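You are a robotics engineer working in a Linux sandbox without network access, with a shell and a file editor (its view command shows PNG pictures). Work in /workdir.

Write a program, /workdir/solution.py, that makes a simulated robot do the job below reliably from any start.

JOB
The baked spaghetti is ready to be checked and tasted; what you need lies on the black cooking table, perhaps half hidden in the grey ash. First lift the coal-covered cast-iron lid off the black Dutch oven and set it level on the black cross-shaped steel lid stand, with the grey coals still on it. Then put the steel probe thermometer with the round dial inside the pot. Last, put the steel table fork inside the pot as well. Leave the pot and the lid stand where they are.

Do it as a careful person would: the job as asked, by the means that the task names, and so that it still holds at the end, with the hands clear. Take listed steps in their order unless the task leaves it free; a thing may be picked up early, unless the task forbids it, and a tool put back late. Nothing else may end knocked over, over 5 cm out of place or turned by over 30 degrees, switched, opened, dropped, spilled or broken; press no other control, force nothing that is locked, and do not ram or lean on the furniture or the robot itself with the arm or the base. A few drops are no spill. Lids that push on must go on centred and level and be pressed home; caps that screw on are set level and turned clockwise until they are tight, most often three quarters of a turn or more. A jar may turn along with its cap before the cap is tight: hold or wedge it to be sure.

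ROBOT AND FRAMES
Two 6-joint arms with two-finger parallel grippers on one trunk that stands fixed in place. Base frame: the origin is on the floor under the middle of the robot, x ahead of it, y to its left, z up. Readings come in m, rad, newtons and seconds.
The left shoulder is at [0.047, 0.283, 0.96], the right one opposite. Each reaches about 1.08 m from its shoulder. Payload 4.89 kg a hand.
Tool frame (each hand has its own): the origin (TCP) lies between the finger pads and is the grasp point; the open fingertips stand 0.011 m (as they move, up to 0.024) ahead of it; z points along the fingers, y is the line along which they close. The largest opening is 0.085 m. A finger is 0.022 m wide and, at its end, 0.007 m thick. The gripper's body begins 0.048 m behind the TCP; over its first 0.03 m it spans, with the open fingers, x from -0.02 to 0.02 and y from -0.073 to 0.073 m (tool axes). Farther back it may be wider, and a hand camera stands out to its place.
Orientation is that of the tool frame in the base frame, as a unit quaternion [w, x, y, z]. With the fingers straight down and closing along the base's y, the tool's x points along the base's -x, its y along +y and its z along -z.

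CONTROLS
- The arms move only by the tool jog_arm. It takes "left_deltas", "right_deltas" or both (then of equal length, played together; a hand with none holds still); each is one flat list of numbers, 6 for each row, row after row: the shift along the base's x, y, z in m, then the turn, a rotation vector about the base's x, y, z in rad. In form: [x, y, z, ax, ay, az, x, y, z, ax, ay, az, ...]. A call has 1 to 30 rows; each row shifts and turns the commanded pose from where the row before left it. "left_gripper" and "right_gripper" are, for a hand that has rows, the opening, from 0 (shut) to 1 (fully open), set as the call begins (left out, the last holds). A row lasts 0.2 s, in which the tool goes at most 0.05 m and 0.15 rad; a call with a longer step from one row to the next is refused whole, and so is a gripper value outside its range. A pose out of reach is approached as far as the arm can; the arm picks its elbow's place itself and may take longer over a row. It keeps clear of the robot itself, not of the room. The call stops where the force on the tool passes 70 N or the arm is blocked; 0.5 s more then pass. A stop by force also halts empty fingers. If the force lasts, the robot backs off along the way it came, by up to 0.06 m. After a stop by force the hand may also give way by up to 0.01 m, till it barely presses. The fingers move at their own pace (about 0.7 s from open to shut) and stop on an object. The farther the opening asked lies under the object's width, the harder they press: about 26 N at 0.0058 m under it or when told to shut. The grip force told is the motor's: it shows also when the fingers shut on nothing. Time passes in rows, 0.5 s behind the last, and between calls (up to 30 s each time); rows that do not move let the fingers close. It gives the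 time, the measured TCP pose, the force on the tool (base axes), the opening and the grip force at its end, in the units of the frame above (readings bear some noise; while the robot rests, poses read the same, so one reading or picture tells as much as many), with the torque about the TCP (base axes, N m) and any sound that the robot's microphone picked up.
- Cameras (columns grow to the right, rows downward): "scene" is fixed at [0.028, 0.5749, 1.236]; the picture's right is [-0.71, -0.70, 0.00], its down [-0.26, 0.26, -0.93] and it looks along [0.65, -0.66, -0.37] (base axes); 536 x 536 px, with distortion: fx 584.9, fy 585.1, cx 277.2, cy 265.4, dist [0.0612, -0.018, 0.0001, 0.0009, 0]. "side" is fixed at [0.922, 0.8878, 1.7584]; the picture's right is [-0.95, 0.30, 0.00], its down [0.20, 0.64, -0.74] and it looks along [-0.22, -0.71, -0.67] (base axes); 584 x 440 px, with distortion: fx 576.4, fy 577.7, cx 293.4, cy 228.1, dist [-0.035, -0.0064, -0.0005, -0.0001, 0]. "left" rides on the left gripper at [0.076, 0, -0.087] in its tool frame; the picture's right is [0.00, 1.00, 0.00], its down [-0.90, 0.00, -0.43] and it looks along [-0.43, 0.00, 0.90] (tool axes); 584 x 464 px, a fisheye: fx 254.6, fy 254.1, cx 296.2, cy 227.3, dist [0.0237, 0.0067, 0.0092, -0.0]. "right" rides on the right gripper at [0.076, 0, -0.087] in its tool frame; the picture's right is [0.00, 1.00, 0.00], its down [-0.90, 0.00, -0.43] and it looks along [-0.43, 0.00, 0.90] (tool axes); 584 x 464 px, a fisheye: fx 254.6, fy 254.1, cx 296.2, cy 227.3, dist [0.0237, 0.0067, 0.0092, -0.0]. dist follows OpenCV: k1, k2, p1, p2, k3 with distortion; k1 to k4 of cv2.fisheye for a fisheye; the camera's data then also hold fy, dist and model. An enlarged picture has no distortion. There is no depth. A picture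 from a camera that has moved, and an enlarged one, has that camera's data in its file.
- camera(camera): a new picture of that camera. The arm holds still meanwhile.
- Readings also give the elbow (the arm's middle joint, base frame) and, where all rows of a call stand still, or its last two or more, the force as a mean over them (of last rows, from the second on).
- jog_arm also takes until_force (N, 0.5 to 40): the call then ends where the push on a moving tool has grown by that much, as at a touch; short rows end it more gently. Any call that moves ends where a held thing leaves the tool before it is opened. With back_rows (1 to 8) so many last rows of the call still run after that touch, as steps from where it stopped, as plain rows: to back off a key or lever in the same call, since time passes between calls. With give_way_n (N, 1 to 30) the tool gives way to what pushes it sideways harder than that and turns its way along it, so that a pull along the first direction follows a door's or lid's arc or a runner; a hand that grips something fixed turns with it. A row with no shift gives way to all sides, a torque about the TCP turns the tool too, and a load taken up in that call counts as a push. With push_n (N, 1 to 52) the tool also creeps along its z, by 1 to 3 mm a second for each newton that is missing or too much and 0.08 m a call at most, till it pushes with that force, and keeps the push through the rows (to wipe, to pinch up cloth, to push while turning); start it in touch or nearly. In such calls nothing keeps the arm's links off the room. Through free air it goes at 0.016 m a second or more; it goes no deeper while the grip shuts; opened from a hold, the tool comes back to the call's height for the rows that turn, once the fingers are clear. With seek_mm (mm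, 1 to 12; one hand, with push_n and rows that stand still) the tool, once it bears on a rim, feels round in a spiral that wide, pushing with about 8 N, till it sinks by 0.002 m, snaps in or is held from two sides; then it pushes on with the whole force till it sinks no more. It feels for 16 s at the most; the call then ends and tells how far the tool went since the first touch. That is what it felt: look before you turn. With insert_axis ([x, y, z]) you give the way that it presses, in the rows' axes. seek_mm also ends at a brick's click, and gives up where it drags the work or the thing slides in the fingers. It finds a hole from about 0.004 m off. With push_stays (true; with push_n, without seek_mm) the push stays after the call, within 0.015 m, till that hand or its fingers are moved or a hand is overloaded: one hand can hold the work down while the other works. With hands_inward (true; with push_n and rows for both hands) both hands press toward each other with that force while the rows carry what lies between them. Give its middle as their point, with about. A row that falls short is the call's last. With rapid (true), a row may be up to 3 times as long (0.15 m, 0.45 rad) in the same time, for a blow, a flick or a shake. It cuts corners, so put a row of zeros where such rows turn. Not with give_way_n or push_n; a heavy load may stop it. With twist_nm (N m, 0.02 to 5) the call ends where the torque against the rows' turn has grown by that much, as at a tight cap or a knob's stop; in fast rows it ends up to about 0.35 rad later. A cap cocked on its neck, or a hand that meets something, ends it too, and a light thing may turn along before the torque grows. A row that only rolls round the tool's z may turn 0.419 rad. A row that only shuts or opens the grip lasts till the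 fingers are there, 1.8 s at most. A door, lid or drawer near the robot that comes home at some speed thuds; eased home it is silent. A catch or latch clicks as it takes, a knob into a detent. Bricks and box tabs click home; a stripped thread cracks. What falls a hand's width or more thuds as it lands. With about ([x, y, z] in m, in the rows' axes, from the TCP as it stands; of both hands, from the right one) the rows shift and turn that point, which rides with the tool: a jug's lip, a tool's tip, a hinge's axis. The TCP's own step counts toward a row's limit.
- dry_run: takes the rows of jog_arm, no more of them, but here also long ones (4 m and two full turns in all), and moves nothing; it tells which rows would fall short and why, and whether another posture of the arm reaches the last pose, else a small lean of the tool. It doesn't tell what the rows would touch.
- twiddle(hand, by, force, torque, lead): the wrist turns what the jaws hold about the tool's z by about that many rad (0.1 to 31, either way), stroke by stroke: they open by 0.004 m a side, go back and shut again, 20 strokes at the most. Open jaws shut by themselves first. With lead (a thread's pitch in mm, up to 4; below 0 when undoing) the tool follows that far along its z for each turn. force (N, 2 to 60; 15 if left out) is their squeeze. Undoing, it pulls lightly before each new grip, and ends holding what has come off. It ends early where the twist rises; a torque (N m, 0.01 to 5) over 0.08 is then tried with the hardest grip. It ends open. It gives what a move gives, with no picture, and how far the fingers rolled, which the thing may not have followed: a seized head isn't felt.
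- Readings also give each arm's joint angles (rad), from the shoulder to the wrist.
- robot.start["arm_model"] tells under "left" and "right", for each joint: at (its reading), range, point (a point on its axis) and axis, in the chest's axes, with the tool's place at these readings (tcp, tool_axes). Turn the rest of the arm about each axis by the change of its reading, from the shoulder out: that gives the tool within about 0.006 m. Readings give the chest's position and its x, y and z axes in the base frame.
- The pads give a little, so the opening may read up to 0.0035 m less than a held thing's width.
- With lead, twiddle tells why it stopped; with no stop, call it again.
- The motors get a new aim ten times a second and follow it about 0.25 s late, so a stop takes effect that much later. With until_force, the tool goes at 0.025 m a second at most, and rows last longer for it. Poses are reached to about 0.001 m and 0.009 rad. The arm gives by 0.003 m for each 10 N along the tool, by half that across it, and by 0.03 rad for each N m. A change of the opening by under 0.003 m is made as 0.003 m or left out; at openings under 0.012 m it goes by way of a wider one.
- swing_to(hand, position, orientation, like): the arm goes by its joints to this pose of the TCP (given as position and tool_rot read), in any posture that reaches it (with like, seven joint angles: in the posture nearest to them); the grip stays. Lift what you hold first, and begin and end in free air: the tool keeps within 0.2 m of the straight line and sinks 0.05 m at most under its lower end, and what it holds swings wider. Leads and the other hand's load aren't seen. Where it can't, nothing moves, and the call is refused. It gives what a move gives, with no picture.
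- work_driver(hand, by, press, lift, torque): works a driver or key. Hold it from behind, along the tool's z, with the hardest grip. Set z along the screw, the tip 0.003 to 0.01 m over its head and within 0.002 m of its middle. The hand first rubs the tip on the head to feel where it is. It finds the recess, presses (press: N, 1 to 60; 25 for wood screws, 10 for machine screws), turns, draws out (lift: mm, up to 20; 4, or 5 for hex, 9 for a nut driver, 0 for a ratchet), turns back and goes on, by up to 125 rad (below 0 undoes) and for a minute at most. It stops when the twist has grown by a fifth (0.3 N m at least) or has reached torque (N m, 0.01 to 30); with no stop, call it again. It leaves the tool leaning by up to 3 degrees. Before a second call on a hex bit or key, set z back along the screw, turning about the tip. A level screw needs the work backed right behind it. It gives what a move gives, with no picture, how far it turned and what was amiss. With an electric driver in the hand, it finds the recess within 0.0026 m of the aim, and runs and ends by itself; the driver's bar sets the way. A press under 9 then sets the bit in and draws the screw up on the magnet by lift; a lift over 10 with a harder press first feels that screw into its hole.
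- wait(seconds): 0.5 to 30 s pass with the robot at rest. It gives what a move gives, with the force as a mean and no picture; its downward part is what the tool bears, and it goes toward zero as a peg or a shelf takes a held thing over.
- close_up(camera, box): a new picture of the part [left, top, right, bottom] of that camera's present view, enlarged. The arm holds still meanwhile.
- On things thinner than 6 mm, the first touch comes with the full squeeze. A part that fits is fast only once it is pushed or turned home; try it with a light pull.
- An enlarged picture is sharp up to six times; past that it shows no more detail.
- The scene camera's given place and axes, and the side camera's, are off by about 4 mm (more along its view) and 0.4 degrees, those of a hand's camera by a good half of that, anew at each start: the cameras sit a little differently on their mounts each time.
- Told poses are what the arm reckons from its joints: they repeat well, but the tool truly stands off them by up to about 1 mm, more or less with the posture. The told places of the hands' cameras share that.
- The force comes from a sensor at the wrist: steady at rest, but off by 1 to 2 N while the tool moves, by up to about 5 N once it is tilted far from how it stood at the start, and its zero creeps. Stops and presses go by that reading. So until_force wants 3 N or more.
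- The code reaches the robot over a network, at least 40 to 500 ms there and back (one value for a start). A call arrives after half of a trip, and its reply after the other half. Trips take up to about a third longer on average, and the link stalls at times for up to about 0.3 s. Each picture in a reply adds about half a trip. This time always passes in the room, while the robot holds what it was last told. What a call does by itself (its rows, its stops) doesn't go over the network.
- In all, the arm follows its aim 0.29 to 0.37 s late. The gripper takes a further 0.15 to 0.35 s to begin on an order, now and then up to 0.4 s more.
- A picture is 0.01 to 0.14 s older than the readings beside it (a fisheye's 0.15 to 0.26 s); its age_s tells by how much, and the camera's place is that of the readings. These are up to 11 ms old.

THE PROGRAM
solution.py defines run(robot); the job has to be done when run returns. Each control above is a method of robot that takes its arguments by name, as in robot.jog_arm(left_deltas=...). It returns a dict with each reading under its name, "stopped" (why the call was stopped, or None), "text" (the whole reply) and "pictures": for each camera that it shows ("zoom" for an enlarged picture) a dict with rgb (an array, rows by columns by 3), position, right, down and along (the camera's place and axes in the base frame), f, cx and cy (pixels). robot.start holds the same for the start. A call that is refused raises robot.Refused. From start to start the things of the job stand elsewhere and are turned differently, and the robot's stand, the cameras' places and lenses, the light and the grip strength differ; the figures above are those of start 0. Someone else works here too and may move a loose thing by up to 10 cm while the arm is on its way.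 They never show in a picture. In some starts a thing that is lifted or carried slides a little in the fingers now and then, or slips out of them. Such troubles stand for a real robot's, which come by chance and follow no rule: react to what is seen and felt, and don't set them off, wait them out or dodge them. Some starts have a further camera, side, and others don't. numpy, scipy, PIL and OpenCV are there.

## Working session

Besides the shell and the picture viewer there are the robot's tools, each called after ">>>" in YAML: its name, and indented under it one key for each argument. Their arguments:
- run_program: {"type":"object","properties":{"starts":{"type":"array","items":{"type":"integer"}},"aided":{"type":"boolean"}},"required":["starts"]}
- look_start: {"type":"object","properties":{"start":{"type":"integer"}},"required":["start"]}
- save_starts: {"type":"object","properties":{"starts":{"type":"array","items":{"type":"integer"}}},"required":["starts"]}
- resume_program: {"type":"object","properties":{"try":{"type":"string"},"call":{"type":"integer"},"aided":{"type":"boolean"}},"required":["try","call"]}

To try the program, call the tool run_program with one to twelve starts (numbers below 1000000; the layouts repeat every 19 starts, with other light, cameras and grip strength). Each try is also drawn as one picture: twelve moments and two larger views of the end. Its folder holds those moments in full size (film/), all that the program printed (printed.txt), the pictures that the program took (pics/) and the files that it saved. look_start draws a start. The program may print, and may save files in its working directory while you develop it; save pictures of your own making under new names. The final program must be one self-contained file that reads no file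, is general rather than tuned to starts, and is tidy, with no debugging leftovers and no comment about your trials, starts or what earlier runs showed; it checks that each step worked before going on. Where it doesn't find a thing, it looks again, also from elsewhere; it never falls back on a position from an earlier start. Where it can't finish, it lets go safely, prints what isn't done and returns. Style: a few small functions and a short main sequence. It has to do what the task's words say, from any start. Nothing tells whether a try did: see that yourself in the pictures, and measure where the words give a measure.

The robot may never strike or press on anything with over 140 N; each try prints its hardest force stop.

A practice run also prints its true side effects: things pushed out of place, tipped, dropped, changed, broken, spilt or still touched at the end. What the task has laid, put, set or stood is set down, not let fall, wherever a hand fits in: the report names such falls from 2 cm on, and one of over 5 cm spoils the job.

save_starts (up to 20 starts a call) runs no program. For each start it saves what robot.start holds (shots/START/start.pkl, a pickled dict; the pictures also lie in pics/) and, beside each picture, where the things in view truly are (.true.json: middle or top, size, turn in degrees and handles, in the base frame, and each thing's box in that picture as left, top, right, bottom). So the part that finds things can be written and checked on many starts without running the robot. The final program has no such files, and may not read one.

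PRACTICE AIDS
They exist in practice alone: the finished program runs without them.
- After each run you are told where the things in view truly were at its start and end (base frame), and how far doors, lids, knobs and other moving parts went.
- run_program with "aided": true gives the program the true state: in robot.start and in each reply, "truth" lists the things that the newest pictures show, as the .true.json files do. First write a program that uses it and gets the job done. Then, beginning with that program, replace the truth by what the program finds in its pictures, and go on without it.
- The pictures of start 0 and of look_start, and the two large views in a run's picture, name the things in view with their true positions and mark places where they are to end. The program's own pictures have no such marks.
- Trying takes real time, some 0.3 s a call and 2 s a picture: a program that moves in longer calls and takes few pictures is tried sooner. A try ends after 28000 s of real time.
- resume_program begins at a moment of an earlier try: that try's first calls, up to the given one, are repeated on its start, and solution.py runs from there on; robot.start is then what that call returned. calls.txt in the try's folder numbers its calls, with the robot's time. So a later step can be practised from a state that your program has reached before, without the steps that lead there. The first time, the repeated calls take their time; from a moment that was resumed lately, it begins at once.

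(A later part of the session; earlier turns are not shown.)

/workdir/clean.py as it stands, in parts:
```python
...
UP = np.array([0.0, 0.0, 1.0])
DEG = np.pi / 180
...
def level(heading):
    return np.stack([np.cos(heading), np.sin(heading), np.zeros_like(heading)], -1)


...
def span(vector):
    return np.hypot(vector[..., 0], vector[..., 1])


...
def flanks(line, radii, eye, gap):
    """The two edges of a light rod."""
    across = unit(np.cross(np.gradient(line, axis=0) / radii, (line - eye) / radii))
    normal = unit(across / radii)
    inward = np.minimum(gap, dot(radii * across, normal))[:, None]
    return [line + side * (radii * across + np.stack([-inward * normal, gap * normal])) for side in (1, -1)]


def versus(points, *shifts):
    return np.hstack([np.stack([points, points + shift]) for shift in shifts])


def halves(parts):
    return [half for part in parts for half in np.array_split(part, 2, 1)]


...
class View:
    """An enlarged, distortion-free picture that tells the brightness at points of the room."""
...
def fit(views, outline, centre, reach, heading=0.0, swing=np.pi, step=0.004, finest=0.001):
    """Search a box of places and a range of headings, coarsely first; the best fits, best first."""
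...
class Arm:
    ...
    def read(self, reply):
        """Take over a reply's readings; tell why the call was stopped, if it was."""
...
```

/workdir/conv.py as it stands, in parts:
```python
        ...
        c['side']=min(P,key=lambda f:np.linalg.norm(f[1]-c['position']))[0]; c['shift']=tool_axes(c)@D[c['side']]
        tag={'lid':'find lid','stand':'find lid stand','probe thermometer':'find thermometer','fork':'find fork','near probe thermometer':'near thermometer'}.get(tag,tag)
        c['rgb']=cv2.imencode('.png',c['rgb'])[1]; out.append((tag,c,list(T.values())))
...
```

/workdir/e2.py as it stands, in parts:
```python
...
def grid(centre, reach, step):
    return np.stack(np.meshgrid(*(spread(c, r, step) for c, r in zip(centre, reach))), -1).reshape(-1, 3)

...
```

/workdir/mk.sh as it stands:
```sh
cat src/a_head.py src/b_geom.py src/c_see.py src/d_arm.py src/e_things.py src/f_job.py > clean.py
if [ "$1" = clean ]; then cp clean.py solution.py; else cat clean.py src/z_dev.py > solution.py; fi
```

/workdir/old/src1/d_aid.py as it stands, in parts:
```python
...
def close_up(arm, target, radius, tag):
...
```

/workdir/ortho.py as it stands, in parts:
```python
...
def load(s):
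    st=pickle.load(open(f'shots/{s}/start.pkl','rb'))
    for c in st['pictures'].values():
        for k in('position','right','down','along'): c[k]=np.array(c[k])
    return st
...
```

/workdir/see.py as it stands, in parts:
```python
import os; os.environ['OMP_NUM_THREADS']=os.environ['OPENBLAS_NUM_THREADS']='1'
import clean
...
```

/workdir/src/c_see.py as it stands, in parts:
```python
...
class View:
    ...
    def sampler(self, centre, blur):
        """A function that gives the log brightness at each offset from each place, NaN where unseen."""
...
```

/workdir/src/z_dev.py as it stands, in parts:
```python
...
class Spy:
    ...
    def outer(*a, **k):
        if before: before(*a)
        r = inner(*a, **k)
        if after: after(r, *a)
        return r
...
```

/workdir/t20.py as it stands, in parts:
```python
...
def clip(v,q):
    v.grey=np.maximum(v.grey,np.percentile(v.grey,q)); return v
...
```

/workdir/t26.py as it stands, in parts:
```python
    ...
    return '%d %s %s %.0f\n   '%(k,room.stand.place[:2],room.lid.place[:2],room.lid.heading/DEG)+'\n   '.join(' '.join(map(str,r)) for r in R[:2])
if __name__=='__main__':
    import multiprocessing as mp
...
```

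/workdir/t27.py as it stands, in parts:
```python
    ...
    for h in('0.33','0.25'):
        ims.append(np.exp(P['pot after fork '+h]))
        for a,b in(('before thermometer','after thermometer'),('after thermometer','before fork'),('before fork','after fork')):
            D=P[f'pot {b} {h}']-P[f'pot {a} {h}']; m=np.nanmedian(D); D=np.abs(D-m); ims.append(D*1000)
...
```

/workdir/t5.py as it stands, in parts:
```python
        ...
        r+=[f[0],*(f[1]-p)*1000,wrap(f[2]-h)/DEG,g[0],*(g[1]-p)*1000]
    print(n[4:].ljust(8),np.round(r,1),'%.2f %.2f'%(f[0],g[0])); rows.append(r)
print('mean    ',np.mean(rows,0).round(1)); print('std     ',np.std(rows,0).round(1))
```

>>> resume_program:
  try: "runs/039_start209"
  call: 88

```text
start 209: the program ran to its end; ended at 206 s after 1 calls; force stops 0; side effects: none; picture: runs/051_start209/film.png
truly, at the start (base frame, m): dutch oven lid middle [0.78, -0.179, 0.863], turned 91.0 degrees; lid stand top top [0.77, 0.16, 0.737], turned -135.0 degrees; probe thermometer middle [0.57, -0.071, 0.714], turned -90.0 degrees; dutch oven middle [0.782, -0.18, 0.777], turned 91.0 degrees; fork middle [0.61, 0.205, 0.71], turned 0.0 degrees; ashed coal middle [0.65, -0.204, 0.857], turned -106.0 degrees; ashed coal middle [0.657, -0.152, 0.857], turned 153.0 degrees; ashed coal middle [0.696, -0.214, 0.861], turned -76.0 degrees; ashed coal middle [0.689, -0.27, 0.857], turned 163.0 degrees; ashed coal middle [0.688, -0.094, 0.86], turned -92.0 degrees; wire bail middle [0.687, -0.18, 0.835], turned to -0.0 degrees (shut 0.0, open 90.0); ashed coal middle [0.726, -0.136, 0.861], turned -54.0 degrees; ashed coal middle [0.746, -0.225, 0.858], turned 38.0 degrees; ashed coal middle [0.738, -0.301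, 0.86], turned -164.0 degrees; ashed coal middle [0.739, -0.058, 0.862], turned -12.0 degrees; ashed coal middle [0.782, -0.108, 0.861], turned -165.0 degrees
truly, at the end (base frame, m): dutch oven lid middle [0.757, 0.164, 0.761], turned -154.0 degrees; lid stand top top [0.77, 0.16, 0.737], turned -135.0 degrees; probe thermometer middle [0.87, -0.207, 0.866], turned 4.0 degrees; dutch oven middle [0.782, -0.18, 0.777], turned 91.0 degrees; fork middle [0.61, 0.205, 0.71], turned 0.0 degrees; cheesy meatball middle [0.841, -0.29, 0.801]; cheesy meatball middle [0.873, -0.276, 0.792]; baked spaghetti serving middle [0.805, -0.219, 0.771]; baked spaghetti serving middle [0.872, -0.242, 0.765]; baked spaghetti serving middle [0.83, -0.285, 0.768]; plain meatball middle [0.81, -0.313, 0.791]; baked spaghetti serving middle [0.82, -0.157, 0.77]; cheesy meatball middle [0.778, -0.315, 0.799]; cheesy meatball middle [0.91, -0.164, 0.786]; baked spaghetti serving middle [0.889, -0.174, 0.768]; baked spaghetti serving middle [0.779, -0.292, 0.769]
truly, parts that move: wire bail turns from 0 (shut) to 90 (open) degrees: -0 at the start, -0 to -0 on the way, -0 at the end
stopped in row 19 (right hand): the held thing left the tool; the commanded pose is now the measured one [0.8348, -0.2238, 0.8803] 0.0
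```

```bash
cd /workdir && cat > solution.py <<'EOF'
import numpy as np, cv2
def run(robot):
    s = robot.start
    print([l for l in s['text'].split('\n') if l.startswith('right') and ('force' in l or 'gap' in l or 'torque' in l)])
    ims = []
    for cam, size in (('right', 130), ('scene', 70), ('side', 50)):
        try: p = robot.camera(camera=cam)['pictures'][cam]
        except Exception: continue
        d = np.array(s['right_position']) - [0, 0, .03] - p['position']
        x, y, z = d @ p['right'], d @ p['down'], d @ p['along']
        u, v = p['cx'] + p['f'] * x / z, p['cy'] + p['f'] * y / z
        h, w = p['rgb'].shape[:2]
        box = [int(max(0, u - size)), int(max(0, v - size)), int(min(w, u + size)), int(min(h, v + size))]
        ims.append(cv2.resize(robot.close_up(camera=cam, box=box)['pictures']['zoom']['rgb'], (450, 450)))
    cv2.imwrite('slip.png', np.hstack(ims)[:, :, ::-1])
    r = robot.wait(seconds=2)
    print([l for l in r['text'].split('\n') if l.startswith('right') and ('force' in l or 'gap' in l or 'torque' in l)])
    print([t for t in r.get('truth', []) if 'therm' in t['name']])
EOF
sed -n 92,108p runs/038_start139/trace.txt | cut -c1-150
```

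```text
170.7 swing l [0.42 0.5  1.22] f [0.3 0.  0.2] g 0.0853 
173.1 swing r [ 0.671 -0.029  0.996] f [ 0.5 -0.2  0.2] g 0.0853 
176.4 jog_a r [ 0.671 -0.029  0.996] f [ 0.7 -0.3  0.2] g 0.0504 
180.4 jog_a r [ 0.671 -0.029  0.836] f [ 0.4 -0.3  0.5] g 0.0499 
   fit 1 thermometer 0.90 [ 0.67  -0.073  0.7  ] -92
## again thermometer [ 0.67  -0.073  0.7  ] -92 ERR [-0. -2.  0.] -1.7
184.1 jog_a r [ 0.671 -0.032  0.836] f [ 0.   0.3 -0.2] g 0.0504 
185.7 jog_a r [ 0.671 -0.032  0.836] f [ 0.1  0.2 -0.2] g 0.0504 
189.1 jog_a r [ 0.671 -0.021  0.787] f [0.7 0.2 0.1] g 0.0499 
195.4 jog_a r [ 0.671 -0.016  0.757] f [0.1 0.  0.3] g 0.0499 
198.8 jog_a r [ 0.671 -0.016  0.757] f [0.  0.1 0. ] g 0.0096 
200.4 jog_a r [ 0.671 -0.016  0.763] f [ 0.6 -0.6 -0.5] g 0.0096 
203.3 jog_a r [ 0.731 -0.016  0.763] f [-0.5 -0.2 -0.2] g 0.0096 
208.9 jog_a r [ 0.732 -0.014  0.943] f [ 0.   0.  -0.7] g 0.0096 
214.7 jog_a r [ 0.8   -0.245  0.944] f [ 0.  -0.5  0.2] g 0.0 ight hand): the held thing left the tool; the commanded pose is now th
218.0 jog_a r [ 0.8   -0.245  0.944] f [ 0.1 -0.1  0.3] g 0.0299 
222.6 jog_a r [ 0.8   -0.245  1.143] f [ 0.9 -0.7 -0.1] g 0.0299 
```

>>> resume_program:
  try: "runs/038_start139"
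  call: 85
  aided: true

```text
start 139: the program ran to its end; ended at 223 s after 7 calls; force stops 0; side effects: thermometer is still touched; picture: runs/052_start139/film.png
truly, at the start (base frame, m): dutch oven lid middle [0.82, -0.371, 0.863], turned -180.0 degrees; lid stand top top [0.87, 0.16, 0.737], turned -135.0 degrees; probe thermometer middle [0.67, -0.071, 0.714], turned -90.0 degrees; dutch oven middle [0.821, -0.369, 0.777], turned -180.0 degrees; fork middle [0.71, 0.205, 0.71], turned 0.0 degrees
truly, at the end (base frame, m): dutch oven lid middle [0.861, 0.161, 0.761], turned 120.0 degrees; lid stand top top [0.87, 0.16, 0.737], turned -135.0 degrees; probe thermometer middle [0.847, -0.318, 0.89], turned -46.0 degrees; dutch oven middle [0.821, -0.369, 0.777], turned -180.0 degrees; fork middle [0.71, 0.205, 0.71], turned 0.0 degrees; thermometer needle middle [0.805, -0.267, 0.906], turned to -0.6 degrees (shut -83.0, open 186.0); cheesy meatball middle [0.808, -0.241, 0.786]; baked spaghetti serving middle [0.817, -0.262, 0.768]; cheesy meatball middle [0.724, -0.304, 0.787]; baked spaghetti serving middle [0.799, -0.33, 0.77]; cheesy meatball middle [0.918, -0.281, 0.792]; cheesy meatball middle [0.932, -0.312, 0.801]; baked spaghetti serving middle [0.884, -0.28, 0.765]; baked spaghetti serving middle [0.86, -0.347, 0.771]; baked spaghetti serving middle [0.734, -0.308, 0.766]; baked spaghetti serving middle [0.778, -0.39, 0.767]
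truly, parts that move: thermometer needle turns from -83 (shut) to 186 (open) degrees: -0.6 at the start, -0.6 to -0.6 on the way, -0.6 at the end
['right_force: [0.3, -0.1, -0.9]', 'right_wrist_torque: [-0.01, 0.07, 0.01]', 'right_finger_gap: 0.0096', 'right_grasp_force: 27.1']
['right_force: [0.0, 0.2, -0.9]', 'right_mean force: [0.18, -0.07, -0.86]', 'right_wrist_torque: [-0.05, 0.04, 0.02]', 'right_finger_gap: 0.0096', 'right_grasp_force: 27.0']
[{'name': 'probe thermometer', 'centre': [0.847, -0.318, 0.89], 'size': [0.138, 0.06, 0.052], 'yaw': -46.0, 'tilt': 11, 'foot_top_z': [0.852, 0.929], 'handles': [[0.803, -0.272, 0.902]]}, {'name': 'thermometer needle', 'centre': [0.805, -0.267, 0.906], 'moves': 'turns', 'axis': [0.68, -0.71, -0.18], 'pivot': [0.802, -0.271, 0.902], 'now': -0.6, 'shut_open': [-83.0, 186.0]}]
```

View /workdir/runs/052_start139/slip.png

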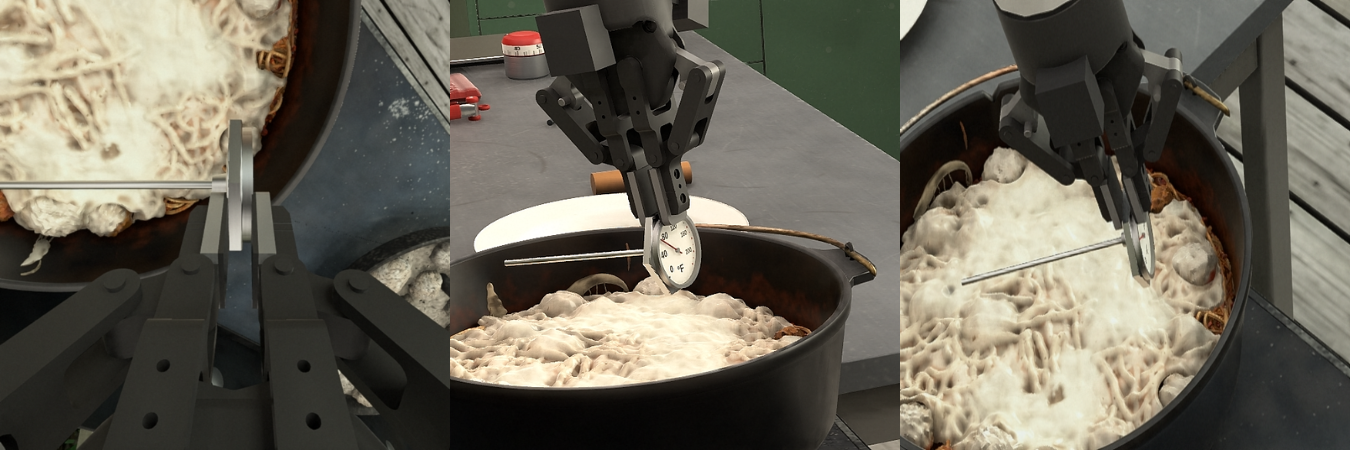

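>>> resume_program:
  try: "runs/038_start139"
  call: 85

```text
start 139: the program ran to its end; ended at 222 s after 7 calls; force stops 0; side effects: thermometer was dropped, not set down; probe thermometer was let fall 9 cm into its place; picture: runs/053_start139/film.png
truly, at the start (base frame, m): dutch oven lid middle [0.82, -0.371, 0.863], turned -180.0 degrees; lid stand top top [0.87, 0.16, 0.737], turned -135.0 degrees; probe thermometer middle [0.67, -0.071, 0.714], turned -90.0 degrees; dutch oven middle [0.821, -0.369, 0.777], turned -180.0 degrees; fork middle [0.71, 0.205, 0.71], turned 0.0 degrees
truly, at the end (base frame, m): dutch oven lid middle [0.861, 0.161, 0.761], turned 120.0 degrees; lid stand top top [0.87, 0.16, 0.737], turned -135.0 degrees; probe thermometer middle [0.723, -0.326, 0.797], turned -137.0 degrees; dutch oven middle [0.821, -0.369, 0.777], turned -180.0 degrees; fork middle [0.71, 0.205, 0.71], turned 0.0 degrees; thermometer needle middle [0.769, -0.28, 0.816], turned to 23.0 degrees (shut -83.0, open 186.0); cheesy meatball middle [0.808, -0.241, 0.786]; baked spaghetti serving middle [0.817, -0.262, 0.768]; cheesy meatball middle [0.724, -0.304, 0.787]; baked spaghetti serving middle [0.799, -0.33, 0.77]; cheesy meatball middle [0.918, -0.281, 0.792]; baked spaghetti serving middle [0.884, -0.28, 0.765]; cheesy meatball middle [0.932, -0.312, 0.801]; baked spaghetti serving middle [0.734, -0.308, 0.766]; baked spaghetti serving middle [0.86, -0.347, 0.771]; plain meatball middle [0.698, -0.366, 0.787]
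truly, parts that move: thermometer needle turns from -83 (shut) to 186 (open) degrees: 13.3 at the start, 13.3 to 23 on the way, 23 at the end
['right_force: [0.3, -0.3, 0.2]', 'right_wrist_torque: [0.01, 0.06, 0.01]', 'right_finger_gap: 0.0', 'right_grasp_force: 21.5']
['right_force: [0.4, -0.5, 0.0]', 'right_mean force: [0.22, -0.29, 0.06]', 'right_wrist_torque: [0.04, 0.09, 0.01]', 'right_finger_gap: 0.0', 'right_grasp_force: 20.9']
[]
```

View /workdir/runs/053_start139/slip.png

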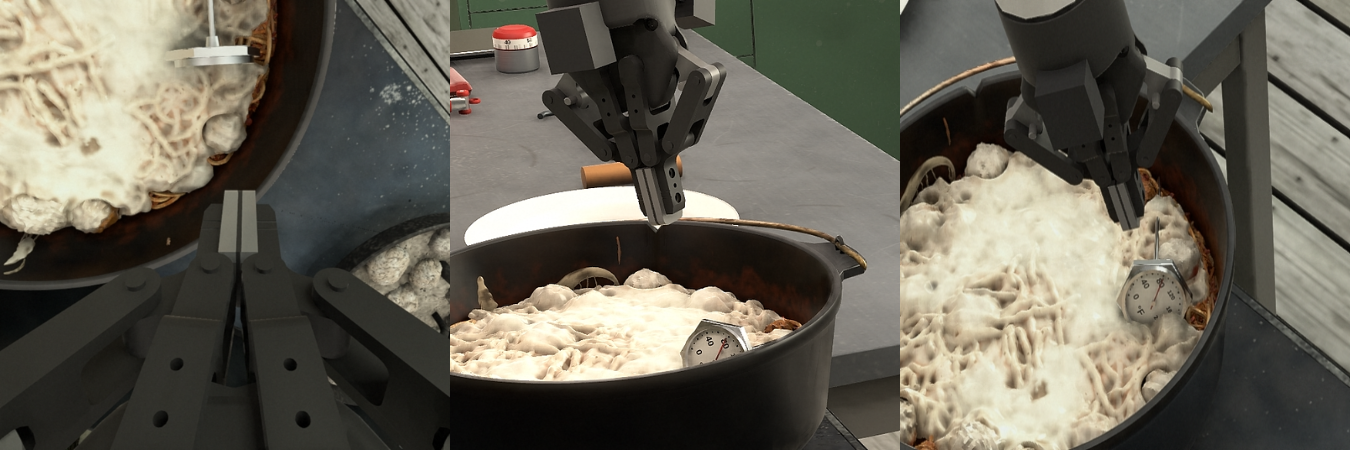

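```bash
cd /workdir && sh mk.sh && cat > t28.py <<'EOF'
import os; os.environ['OMP_NUM_THREADS']=os.environ['OPENBLAS_NUM_THREADS']='1'
import pickle,cv2,sys,numpy as np
from clean import *
np.set_printoptions(precision=1, suppress=True, linewidth=200)
def mk(c):
    c=dict(c); c['rgb']=cv2.imdecode(c['rgb'],1); return View(c,c['shift']),c['rgb']
def cases():
    for s in (97,121,112,210,211,212):
        L=pickle.load(open(f'runs/048_start{s}/log.pkl','rb')); P={t:(c,T) for t,c,T in L}
        yield s,P['pot before thermometer 0.33'][0],*P['pot after thermometer 0.33']
    for s in (214,215,216,217,220):
        L=pickle.load(open(f'runs/049_start{s}/log.pkl','rb'))
        k=[i for i,(t,c,T) in enumerate(L) if t=='near thermometer']
        yield s,L[k[0]-1][1],*L[k[-1]+1][1:]
def changed(view, before):
    a, b = (np.log(cv2.GaussianBlur(v.grey, (0, 0), 1.5)) for v in (view, before))
    view = copy(view); view.grey = 0.08 + np.abs(a - b - np.median(a - b)); return view
def outline(eye, gap):
    stem = np.linspace([-0.03, 0, 0.02], [0.05, 0, 0.004], 8)
    spokes = level(np.arange(0, 360, 45) * DEG)[:, [2, 0, 1]]
    dial = [-0.063, 0, 0.026] + 0.02 * spokes
    return [versus(dial, [-0.035, 0, 0], [0, 0.06, 0], [0, -0.06, 0]), *halves([np.hstack(flanks(stem[::2], 0.0016, eye, 0.012))]), *halves(flanks(stem, 0.0016, eye, gap))]
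if __name__=='__main__':
    ims=[]
    for s,b,a,T in cases():
        (vb,_),(va,rgb)=mk(b),mk(a); d=changed(va,vb)
        pot=np.array([*[t for t in T if t['name']=='dutch oven'][0]['centre'][:2],.795]); t=[t for t in T if t['name']=='probe thermometer'][0]
        f=fit([d],outline,pot,[.12,.12,0]); dial=f[0].place-.063*level(f[0].heading)+.026*UP
        e=(dial-t['handles'][0])*1000; h=t['yaw']*DEG
        print(s,'%.2f %.2f'%(f[0].score,f[1].score),'along/across/z',np.array([e@level(h),e@level(h+np.pi/2),e[2]]),'yaw %.0f'%((f[0].heading/DEG-t['yaw']+180)%360-180),'tilt',t['tilt'],'dz %.3f'%(t['handles'][0][2]-t['centre'][2]))
        im=cv2.cvtColor(np.uint8(np.clip((d.grey-.08)*500,0,255)),cv2.COLOR_GRAY2BGR); rgb=rgb[:,:,::-1].copy()
        for p,col in((t['handles'][0],(0,255,0)),(dial,(0,0,255)),(f[0].place+.064*level(f[0].heading),(255,0,0))):
            u=d.matrix@(p-d.eye); cv2.circle(im,tuple(np.int32(u[:2]/u[2]).tolist()),7,col,-1)
        ims.append(np.vstack([cv2.resize(rgb,(240,240)),cv2.resize(im,(240,240))]))
    ims.append(ims[0]*0); cv2.imwrite('v.png',np.vstack([np.hstack(ims[:6]),np.hstack(ims[6:12])]))
EOF
python3 t28.py
```

```text
97 0.72 0.66 along/across/z [ 47.  197.3   5. ] yaw -7 tilt 12 dz 0.011
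121 0.73 0.65 along/across/z [ -40.6 -164.6   10. ] yaw 120 tilt 34 dz 0.011
112 0.85 0.82 along/across/z [162.1  -8.3   7. ] yaw 175 tilt 33 dz 0.004
210 0.79 0.71 along/across/z [-3.1 -7.2  5. ] yaw 2 tilt 12 dz 0.011
211 0.85 0.72 along/across/z [143.2 -64.6   5. ] yaw 47 tilt 13 dz 0.014
212 0.80 0.73 along/across/z [207.3 -44.    1. ] yaw 121 tilt 15 dz 0.017
214 0.68 0.68 along/across/z [209.   65.5   9. ] yaw 120 tilt 52 dz 0.006
215 0.73 0.71 along/across/z [-3.6 -9.9  5. ] yaw 5 tilt 54 dz 0.008
216 0.82 0.77 along/across/z [187.   -6.4  10. ] yaw 132 tilt 27 dz 0.011
217 0.90 0.83 along/across/z [12.2 -6.   8. ] yaw 2 tilt 24 dz 0.007
220 0.76 0.69 along/across/z [125.  229.5   7. ] yaw 175 tilt 56 dz 0.012
```

View /workdir/v.png

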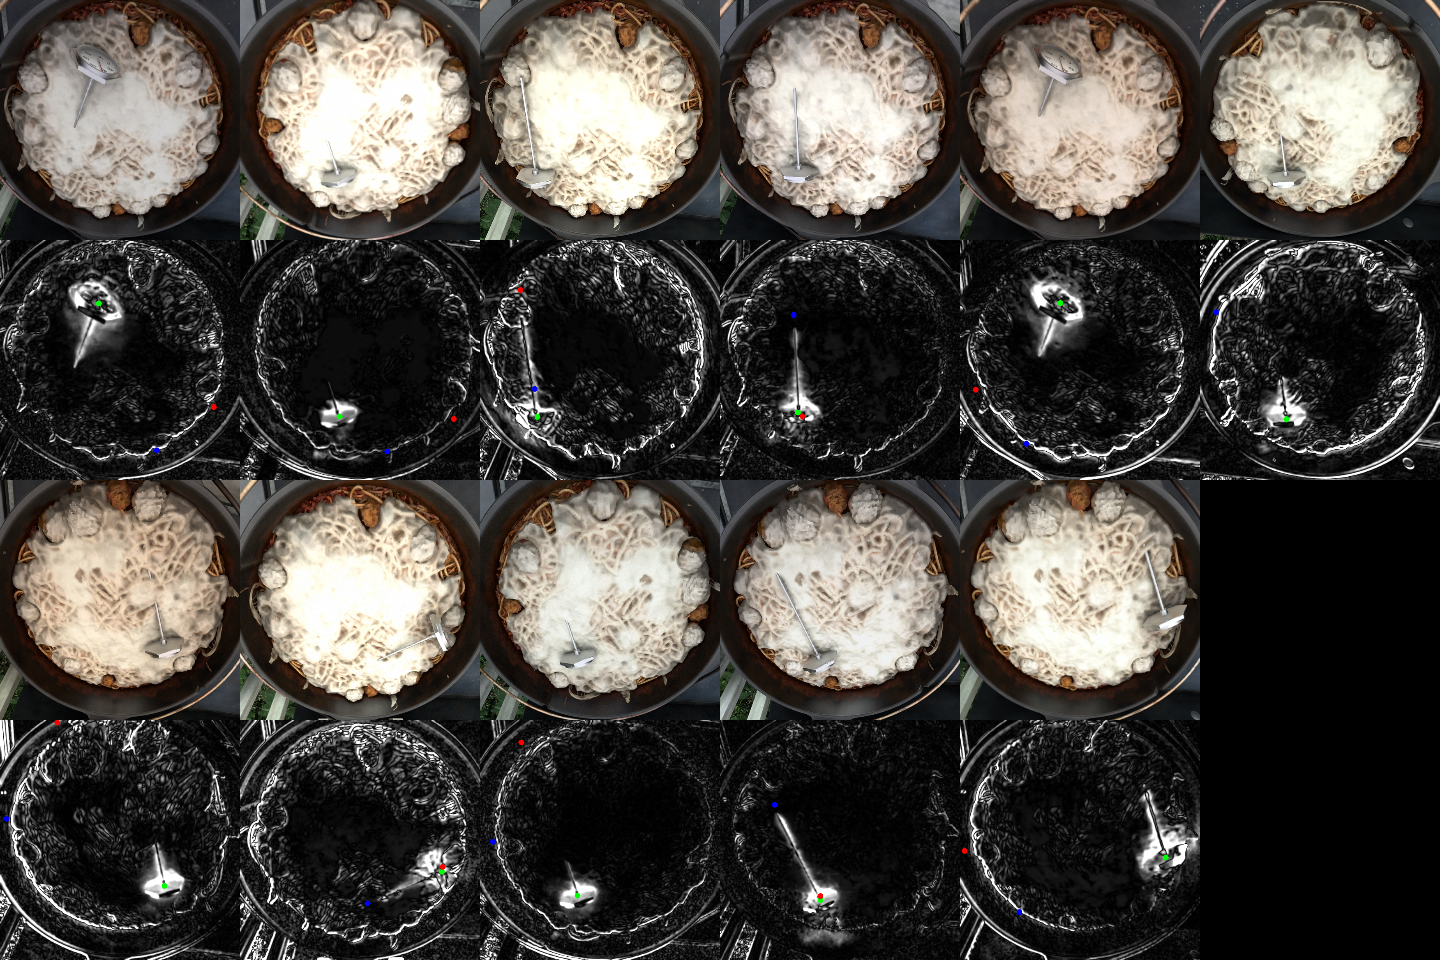

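```bash
cd /workdir && python3 - <<'EOF'
s=open('t28.py').read()
a,b=s.index('def changed'),s.index("if __name__")
s=s[:a]+'''def changed(view, before):
    earlier = cv2.warpPerspective(before.grey, view.matrix @ np.linalg.inv(before.matrix), view.grey.shape[::-1], borderMode=cv2.BORDER_REPLICATE)
    ratio = cv2.GaussianBlur(view.grey, (0, 0), 3) / cv2.GaussianBlur(earlier, (0, 0), 3)
    view = copy(view); view.grey = np.maximum(0.08, np.abs(np.log(ratio / np.median(ratio)))); return view
def locate(d, pot):
    middle = pot + 0.019 * UP
    change = d.sampler(middle, 0.002)
    spots = grid(np.zeros(3), [POT_BOTTOM, POT_BOTTOM, 0], 0.002); spots = spots[span(spots) < POT_INSIDE - 0.01]
    changed = middle + spots[change(middle[None], spots)[:, 0] > np.log(0.2)]
    dial = np.median(changed, 0)
    dial = changed[span(changed - dial) < 0.035].mean(0)
    headings = np.arange(0, 360, 5) * DEG
    stem = np.concatenate([np.outer(np.linspace(0.03, 0.08, 8), level(h)) for h in headings])
    rays = np.nanmean(d.sampler(middle, 0.003)(dial[None] - 0.008 * UP, stem).reshape(len(headings), -1), 1)
    return dial, headings[np.nanargmax(rays)], len(changed)
'''+s[b:]
s=s.replace("f=fit([d],outline,pot,[.12,.12,0]); dial=f[0].place-.063*level(f[0].heading)+.026*UP","dial,hh,n=locate(d,pot); f=[Fit(n,dial+.063*level(hh)-.019*UP,hh)]*2")
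open('t28.py','w').write(s)
EOF
python3 t28.py
```

```text
97 529.00 529.00 along/across/z [11.2  0.  -2. ] yaw 0 tilt 12 dz 0.011
121 439.00 439.00 along/across/z [6.4 0.3 3. ] yaw 125 tilt 34 dz 0.011
112 702.00 702.00 along/across/z [9.9 9.1 0. ] yaw 163 tilt 33 dz 0.004
210 586.00 586.00 along/across/z [12.4 -4.9 -2. ] yaw 0 tilt 12 dz 0.011
211 499.00 499.00 along/across/z [11.6 -1.9 -2. ] yaw 0 tilt 13 dz 0.014
212 756.00 756.00 along/across/z [12.1  0.5 -6. ] yaw 137 tilt 15 dz 0.017
214 848.00 848.00 along/across/z [9.3 3.2 2. ] yaw 156 tilt 52 dz 0.006
215 892.00 892.00 along/across/z [ 9.3 -9.8 -2. ] yaw 8 tilt 54 dz 0.008
216 535.00 535.00 along/across/z [ 3.7 -1.2  3. ] yaw 130 tilt 27 dz 0.011
217 874.00 874.00 along/across/z [8.3 0.4 1. ] yaw 0 tilt 24 dz 0.007
220 706.00 706.00 along/across/z [16.2  1.4  0. ] yaw -124 tilt 56 dz 0.012
```

```bash
cd /workdir && cat > t29.py <<'EOF'
from t28 import *
import multiprocessing as mp
def changed(view, before, blur, floor):
    earlier = cv2.warpPerspective(before.grey, view.matrix @ np.linalg.inv(before.matrix), view.grey.shape[::-1], borderMode=cv2.BORDER_REPLICATE)
    ratio = cv2.GaussianBlur(view.grey + floor, (0, 0), blur) / cv2.GaussianBlur(earlier + floor, (0, 0), blur)
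    view = copy(view); view.grey = 0.1 + np.abs(np.log(ratio / np.median(ratio))); return view
def o1(eye, gap):
    """dial blob and stem"""
    spokes = level(np.arange(0, 360, 45) * DEG)
    dial = np.stack([[-0.055, 0, 0.019] + spokes * [0.012, 0.02, 0], [-0.055, 0, 0.019] + 0.05 * level(np.linspace(40, 320, 8) * DEG)])
    stem = np.linspace([-0.035, 0, 0.014], [0.015, 0, 0.006], 8)
    return [dial, *halves([versus(stem, [0, side * 0.014, 0]) for side in (1, -1)])]
def o2(eye, gap):
    spokes = level(np.arange(0, 360, 20) * DEG)
    dial = [-0.055, 0, 0.019] + np.stack([0.017 * spokes, 0.06 * spokes])
    stem = np.linspace([-0.035, 0, 0.014], [0.0, 0, 0.008], 8)
    return [dial, *np.split(dial, 3, 1), *[versus(stem, [0, side * 0.012, 0]) for side in (1, -1)]]
def one(c):
    s,b,a,T=c; (vb,_),(va,rgb)=mk(b),mk(a); o='%3d'%s
    pot=np.array([*[t for t in T if t['name']=='dutch oven'][0]['centre'][:2],.795]); t=[t for t in T if t['name']=='probe thermometer'][0]
    for ol,blur,floor in((o1,2,40),(o2,2,40),(o2,2,100)):
        d=changed(va,vb,blur,floor); f=fit([d],ol,pot,[.12,.12,0],finest=.004); dial=f[0].place-.063*level(f[0].heading)+.019*UP
        e=(dial-t['handles'][0])*1000; h=t['yaw']*DEG; none=fit([changed(vb,vb,blur,floor)],ol,pot,[.01,.01,0],finest=.004)[0].score
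        o+=' | %.2f %.2f %5.1f %5.1f %4.0f'%(f[0].score,f[1].score,e@level(h),e@level(h+np.pi/2),(f[0].heading/DEG-t['yaw']+180)%360-180)
    return o
if __name__=='__main__':
    with mp.Pool(4) as P: [print(o) for o in P.map(one,list(cases()))]
EOF
python3 t29.py
```

```text
 97 | 0.91 0.68   6.3   7.4   -8 | 0.90 0.77   0.8   0.2    1 | 0.89 0.75   0.8   0.2    1
121 | 0.70 0.57  34.6 -12.4  142 | 0.78 0.78  16.4   3.6  146 | 0.76 0.75  16.4   3.6  146
112 | 0.87 0.73  16.6  -4.4    3 | 0.82 0.79  16.5   0.6   -1 | 0.81 0.78  16.5   0.6   -1
210 | 0.90 0.67   7.8  -2.4   -0 | 0.90 0.83  20.4  -1.6   -0 | 0.89 0.81  11.7  -3.4   -0
211 | 0.86 0.70  -5.8   6.2   -8 | 0.88 0.80  -2.5   2.3   -3 | 0.86 0.79  -2.5   2.3   -3
212 | 0.76 0.73  35.1  -2.8  149 | 0.84 0.84  37.1  -4.0  144 | 0.83 0.82  -2.2  -7.8    7
214 | 0.76 0.71 -10.7  -7.5    9 | 0.90 0.82  -0.4   0.7    4 | 0.88 0.80  -0.4   0.7    4
215 | 0.89 0.84   7.5  -5.8    3 | 0.88 0.83  14.7 -14.3   16 | 0.87 0.82  13.5 -10.0    7
216 | 0.75 0.71  30.1 -29.5  128 | 0.86 0.81 -11.3  -6.3    4 | 0.85 0.78 -11.3  -6.3    4
217 | 0.93 0.78   9.7  -1.5   -0 | 0.92 0.84   6.1  -5.2    4 | 0.92 0.83   6.1  -5.2    4
220 | 0.91 0.74   5.9   9.6  -10 | 0.91 0.85  12.7   3.9   -1 | 0.90 0.85  18.3   5.0   -1
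```

```bash
cd /workdir && cat > t30.py <<'EOF'
from t29 import *
def mkol(r0,r1,w):
    def ol(eye, gap):
        stem = np.linspace([r0, 0, -0.004], [r1, 0, -0.01], 10)
        return [versus(stem, [0, w, 0], [0, -w, 0])] + halves([versus(stem, [0, side * w, 0]) for side in (1, -1)])
    return ol
def one(c):
    s,b,a,T=c; (vb,_),(va,rgb)=mk(b),mk(a); o='%3d'%s
    pot=np.array([*[t for t in T if t['name']=='dutch oven'][0]['centre'][:2],.795]); t=[t for t in T if t['name']=='probe thermometer'][0]
    d=changed(va,vb,2,40); middle=pot+.019*UP
    spots = grid(np.zeros(3), [POT_BOTTOM, POT_BOTTOM, 0], 0.002); spots = spots[span(spots) < POT_INSIDE - 0.01]
    ch = middle + spots[d.sampler(middle, 0.002)(middle[None], spots)[:, 0] > np.log(0.28)]
    blob=np.median(ch,0); h=t['yaw']*DEG; e=(blob-t['handles'][0])*1000; o+=' n %4d %5.1f %5.1f'%(len(ch),e@level(h),e@level(h+np.pi/2))
    for ol,st in((mkol(.015,.05,.01),.002),(mkol(.02,.05,.008),.002),(mkol(.02,.06,.012),.003),(mkol(.015,.045,.012),.003)):
        f=fit([d],ol,blob,[.004,.004,0],step=st,finest=st)
        o+=' | %.2f %4.0f'%(f[0].score,(f[0].heading/DEG-t['yaw']+180)%360-180)
    return o
def null(s):
    L=pickle.load(open(f'runs/048_start{s}/log.pkl','rb')); P={t:(c,T) for t,c,T in L}; o=[]
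    for a,b in(('after thermometer','before fork'),('before fork','after fork')):
        d=changed(mk(P[f'pot {b} 0.33'][0])[0],mk(P[f'pot {a} 0.33'][0])[0],2,40); T=P[f'pot {b} 0.33'][1]
        middle=np.array([*[t for t in T if t['name']=='dutch oven'][0]['centre'][:2],.814])
        spots = grid(np.zeros(3), [POT_BOTTOM, POT_BOTTOM, 0], 0.002); spots = spots[span(spots) < POT_INSIDE - 0.01]
        v=np.exp(d.sampler(middle, 0.002)(middle[None], spots)[:, 0])-.1; o.append([int((v>t).sum()) for t in (.1,.14,.18)])
    return s,o
if __name__=='__main__':
    with mp.Pool(4) as P: [print(o) for o in P.map(one,list(cases()))+P.map(null,(97,121,112,210,211,212))]
EOF
python3 t30.py
```

```text
 97 n  486  15.9  -5.1 | 0.88    1 | 0.84    1 | 0.87    1 | 0.87    5
121 n  428   7.9   1.4 | 0.63   -0 | 0.60   -0 | 0.52  143 | 0.62 -107
112 n  621  14.0   7.3 | 0.73 -102 | 0.77  -11 | 0.74   -8 | 0.74  -98
210 n  566  13.6   0.5 | 0.81    2 | 0.69    2 | 0.89   -0 | 0.85   -3
211 n  452  13.4  -3.7 | 0.89   -1 | 0.89   -3 | 0.86    1 | 0.90    1
212 n  714  11.8   2.4 | 0.74   -3 | 0.64   -3 | 0.61    2 | 0.79   -5
214 n  619  11.4   4.0 | 0.87    2 | 0.78   -0 | 0.79    3 | 0.91   -4
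215 n  648  10.0 -10.0 | 0.76   12 | 0.76    9 | 0.86   12 | 0.78   15
216 n  505   5.4   0.2 | 0.83    2 | 0.82    4 | 0.66    2 | 0.86    2
217 n  652  15.3   4.0 | 0.92   -0 | 0.90   -0 | 0.92   -2 | 0.92   -5
220 n  671  20.8   4.0 | 0.92   -1 | 0.84   -1 | 0.92    2 | 0.92   -2
(97, [[0, 0, 0], [277, 58, 10]])
(121, [[0, 0, 0], [243, 101, 82]])
(112, [[100, 7, 0], [767, 248, 112]])
(210, [[0, 0, 0], [533, 288, 174]])
(211, [[11, 0, 0], [590, 143, 17]])
(212, [[139, 0, 0], [498, 178, 90]])
```

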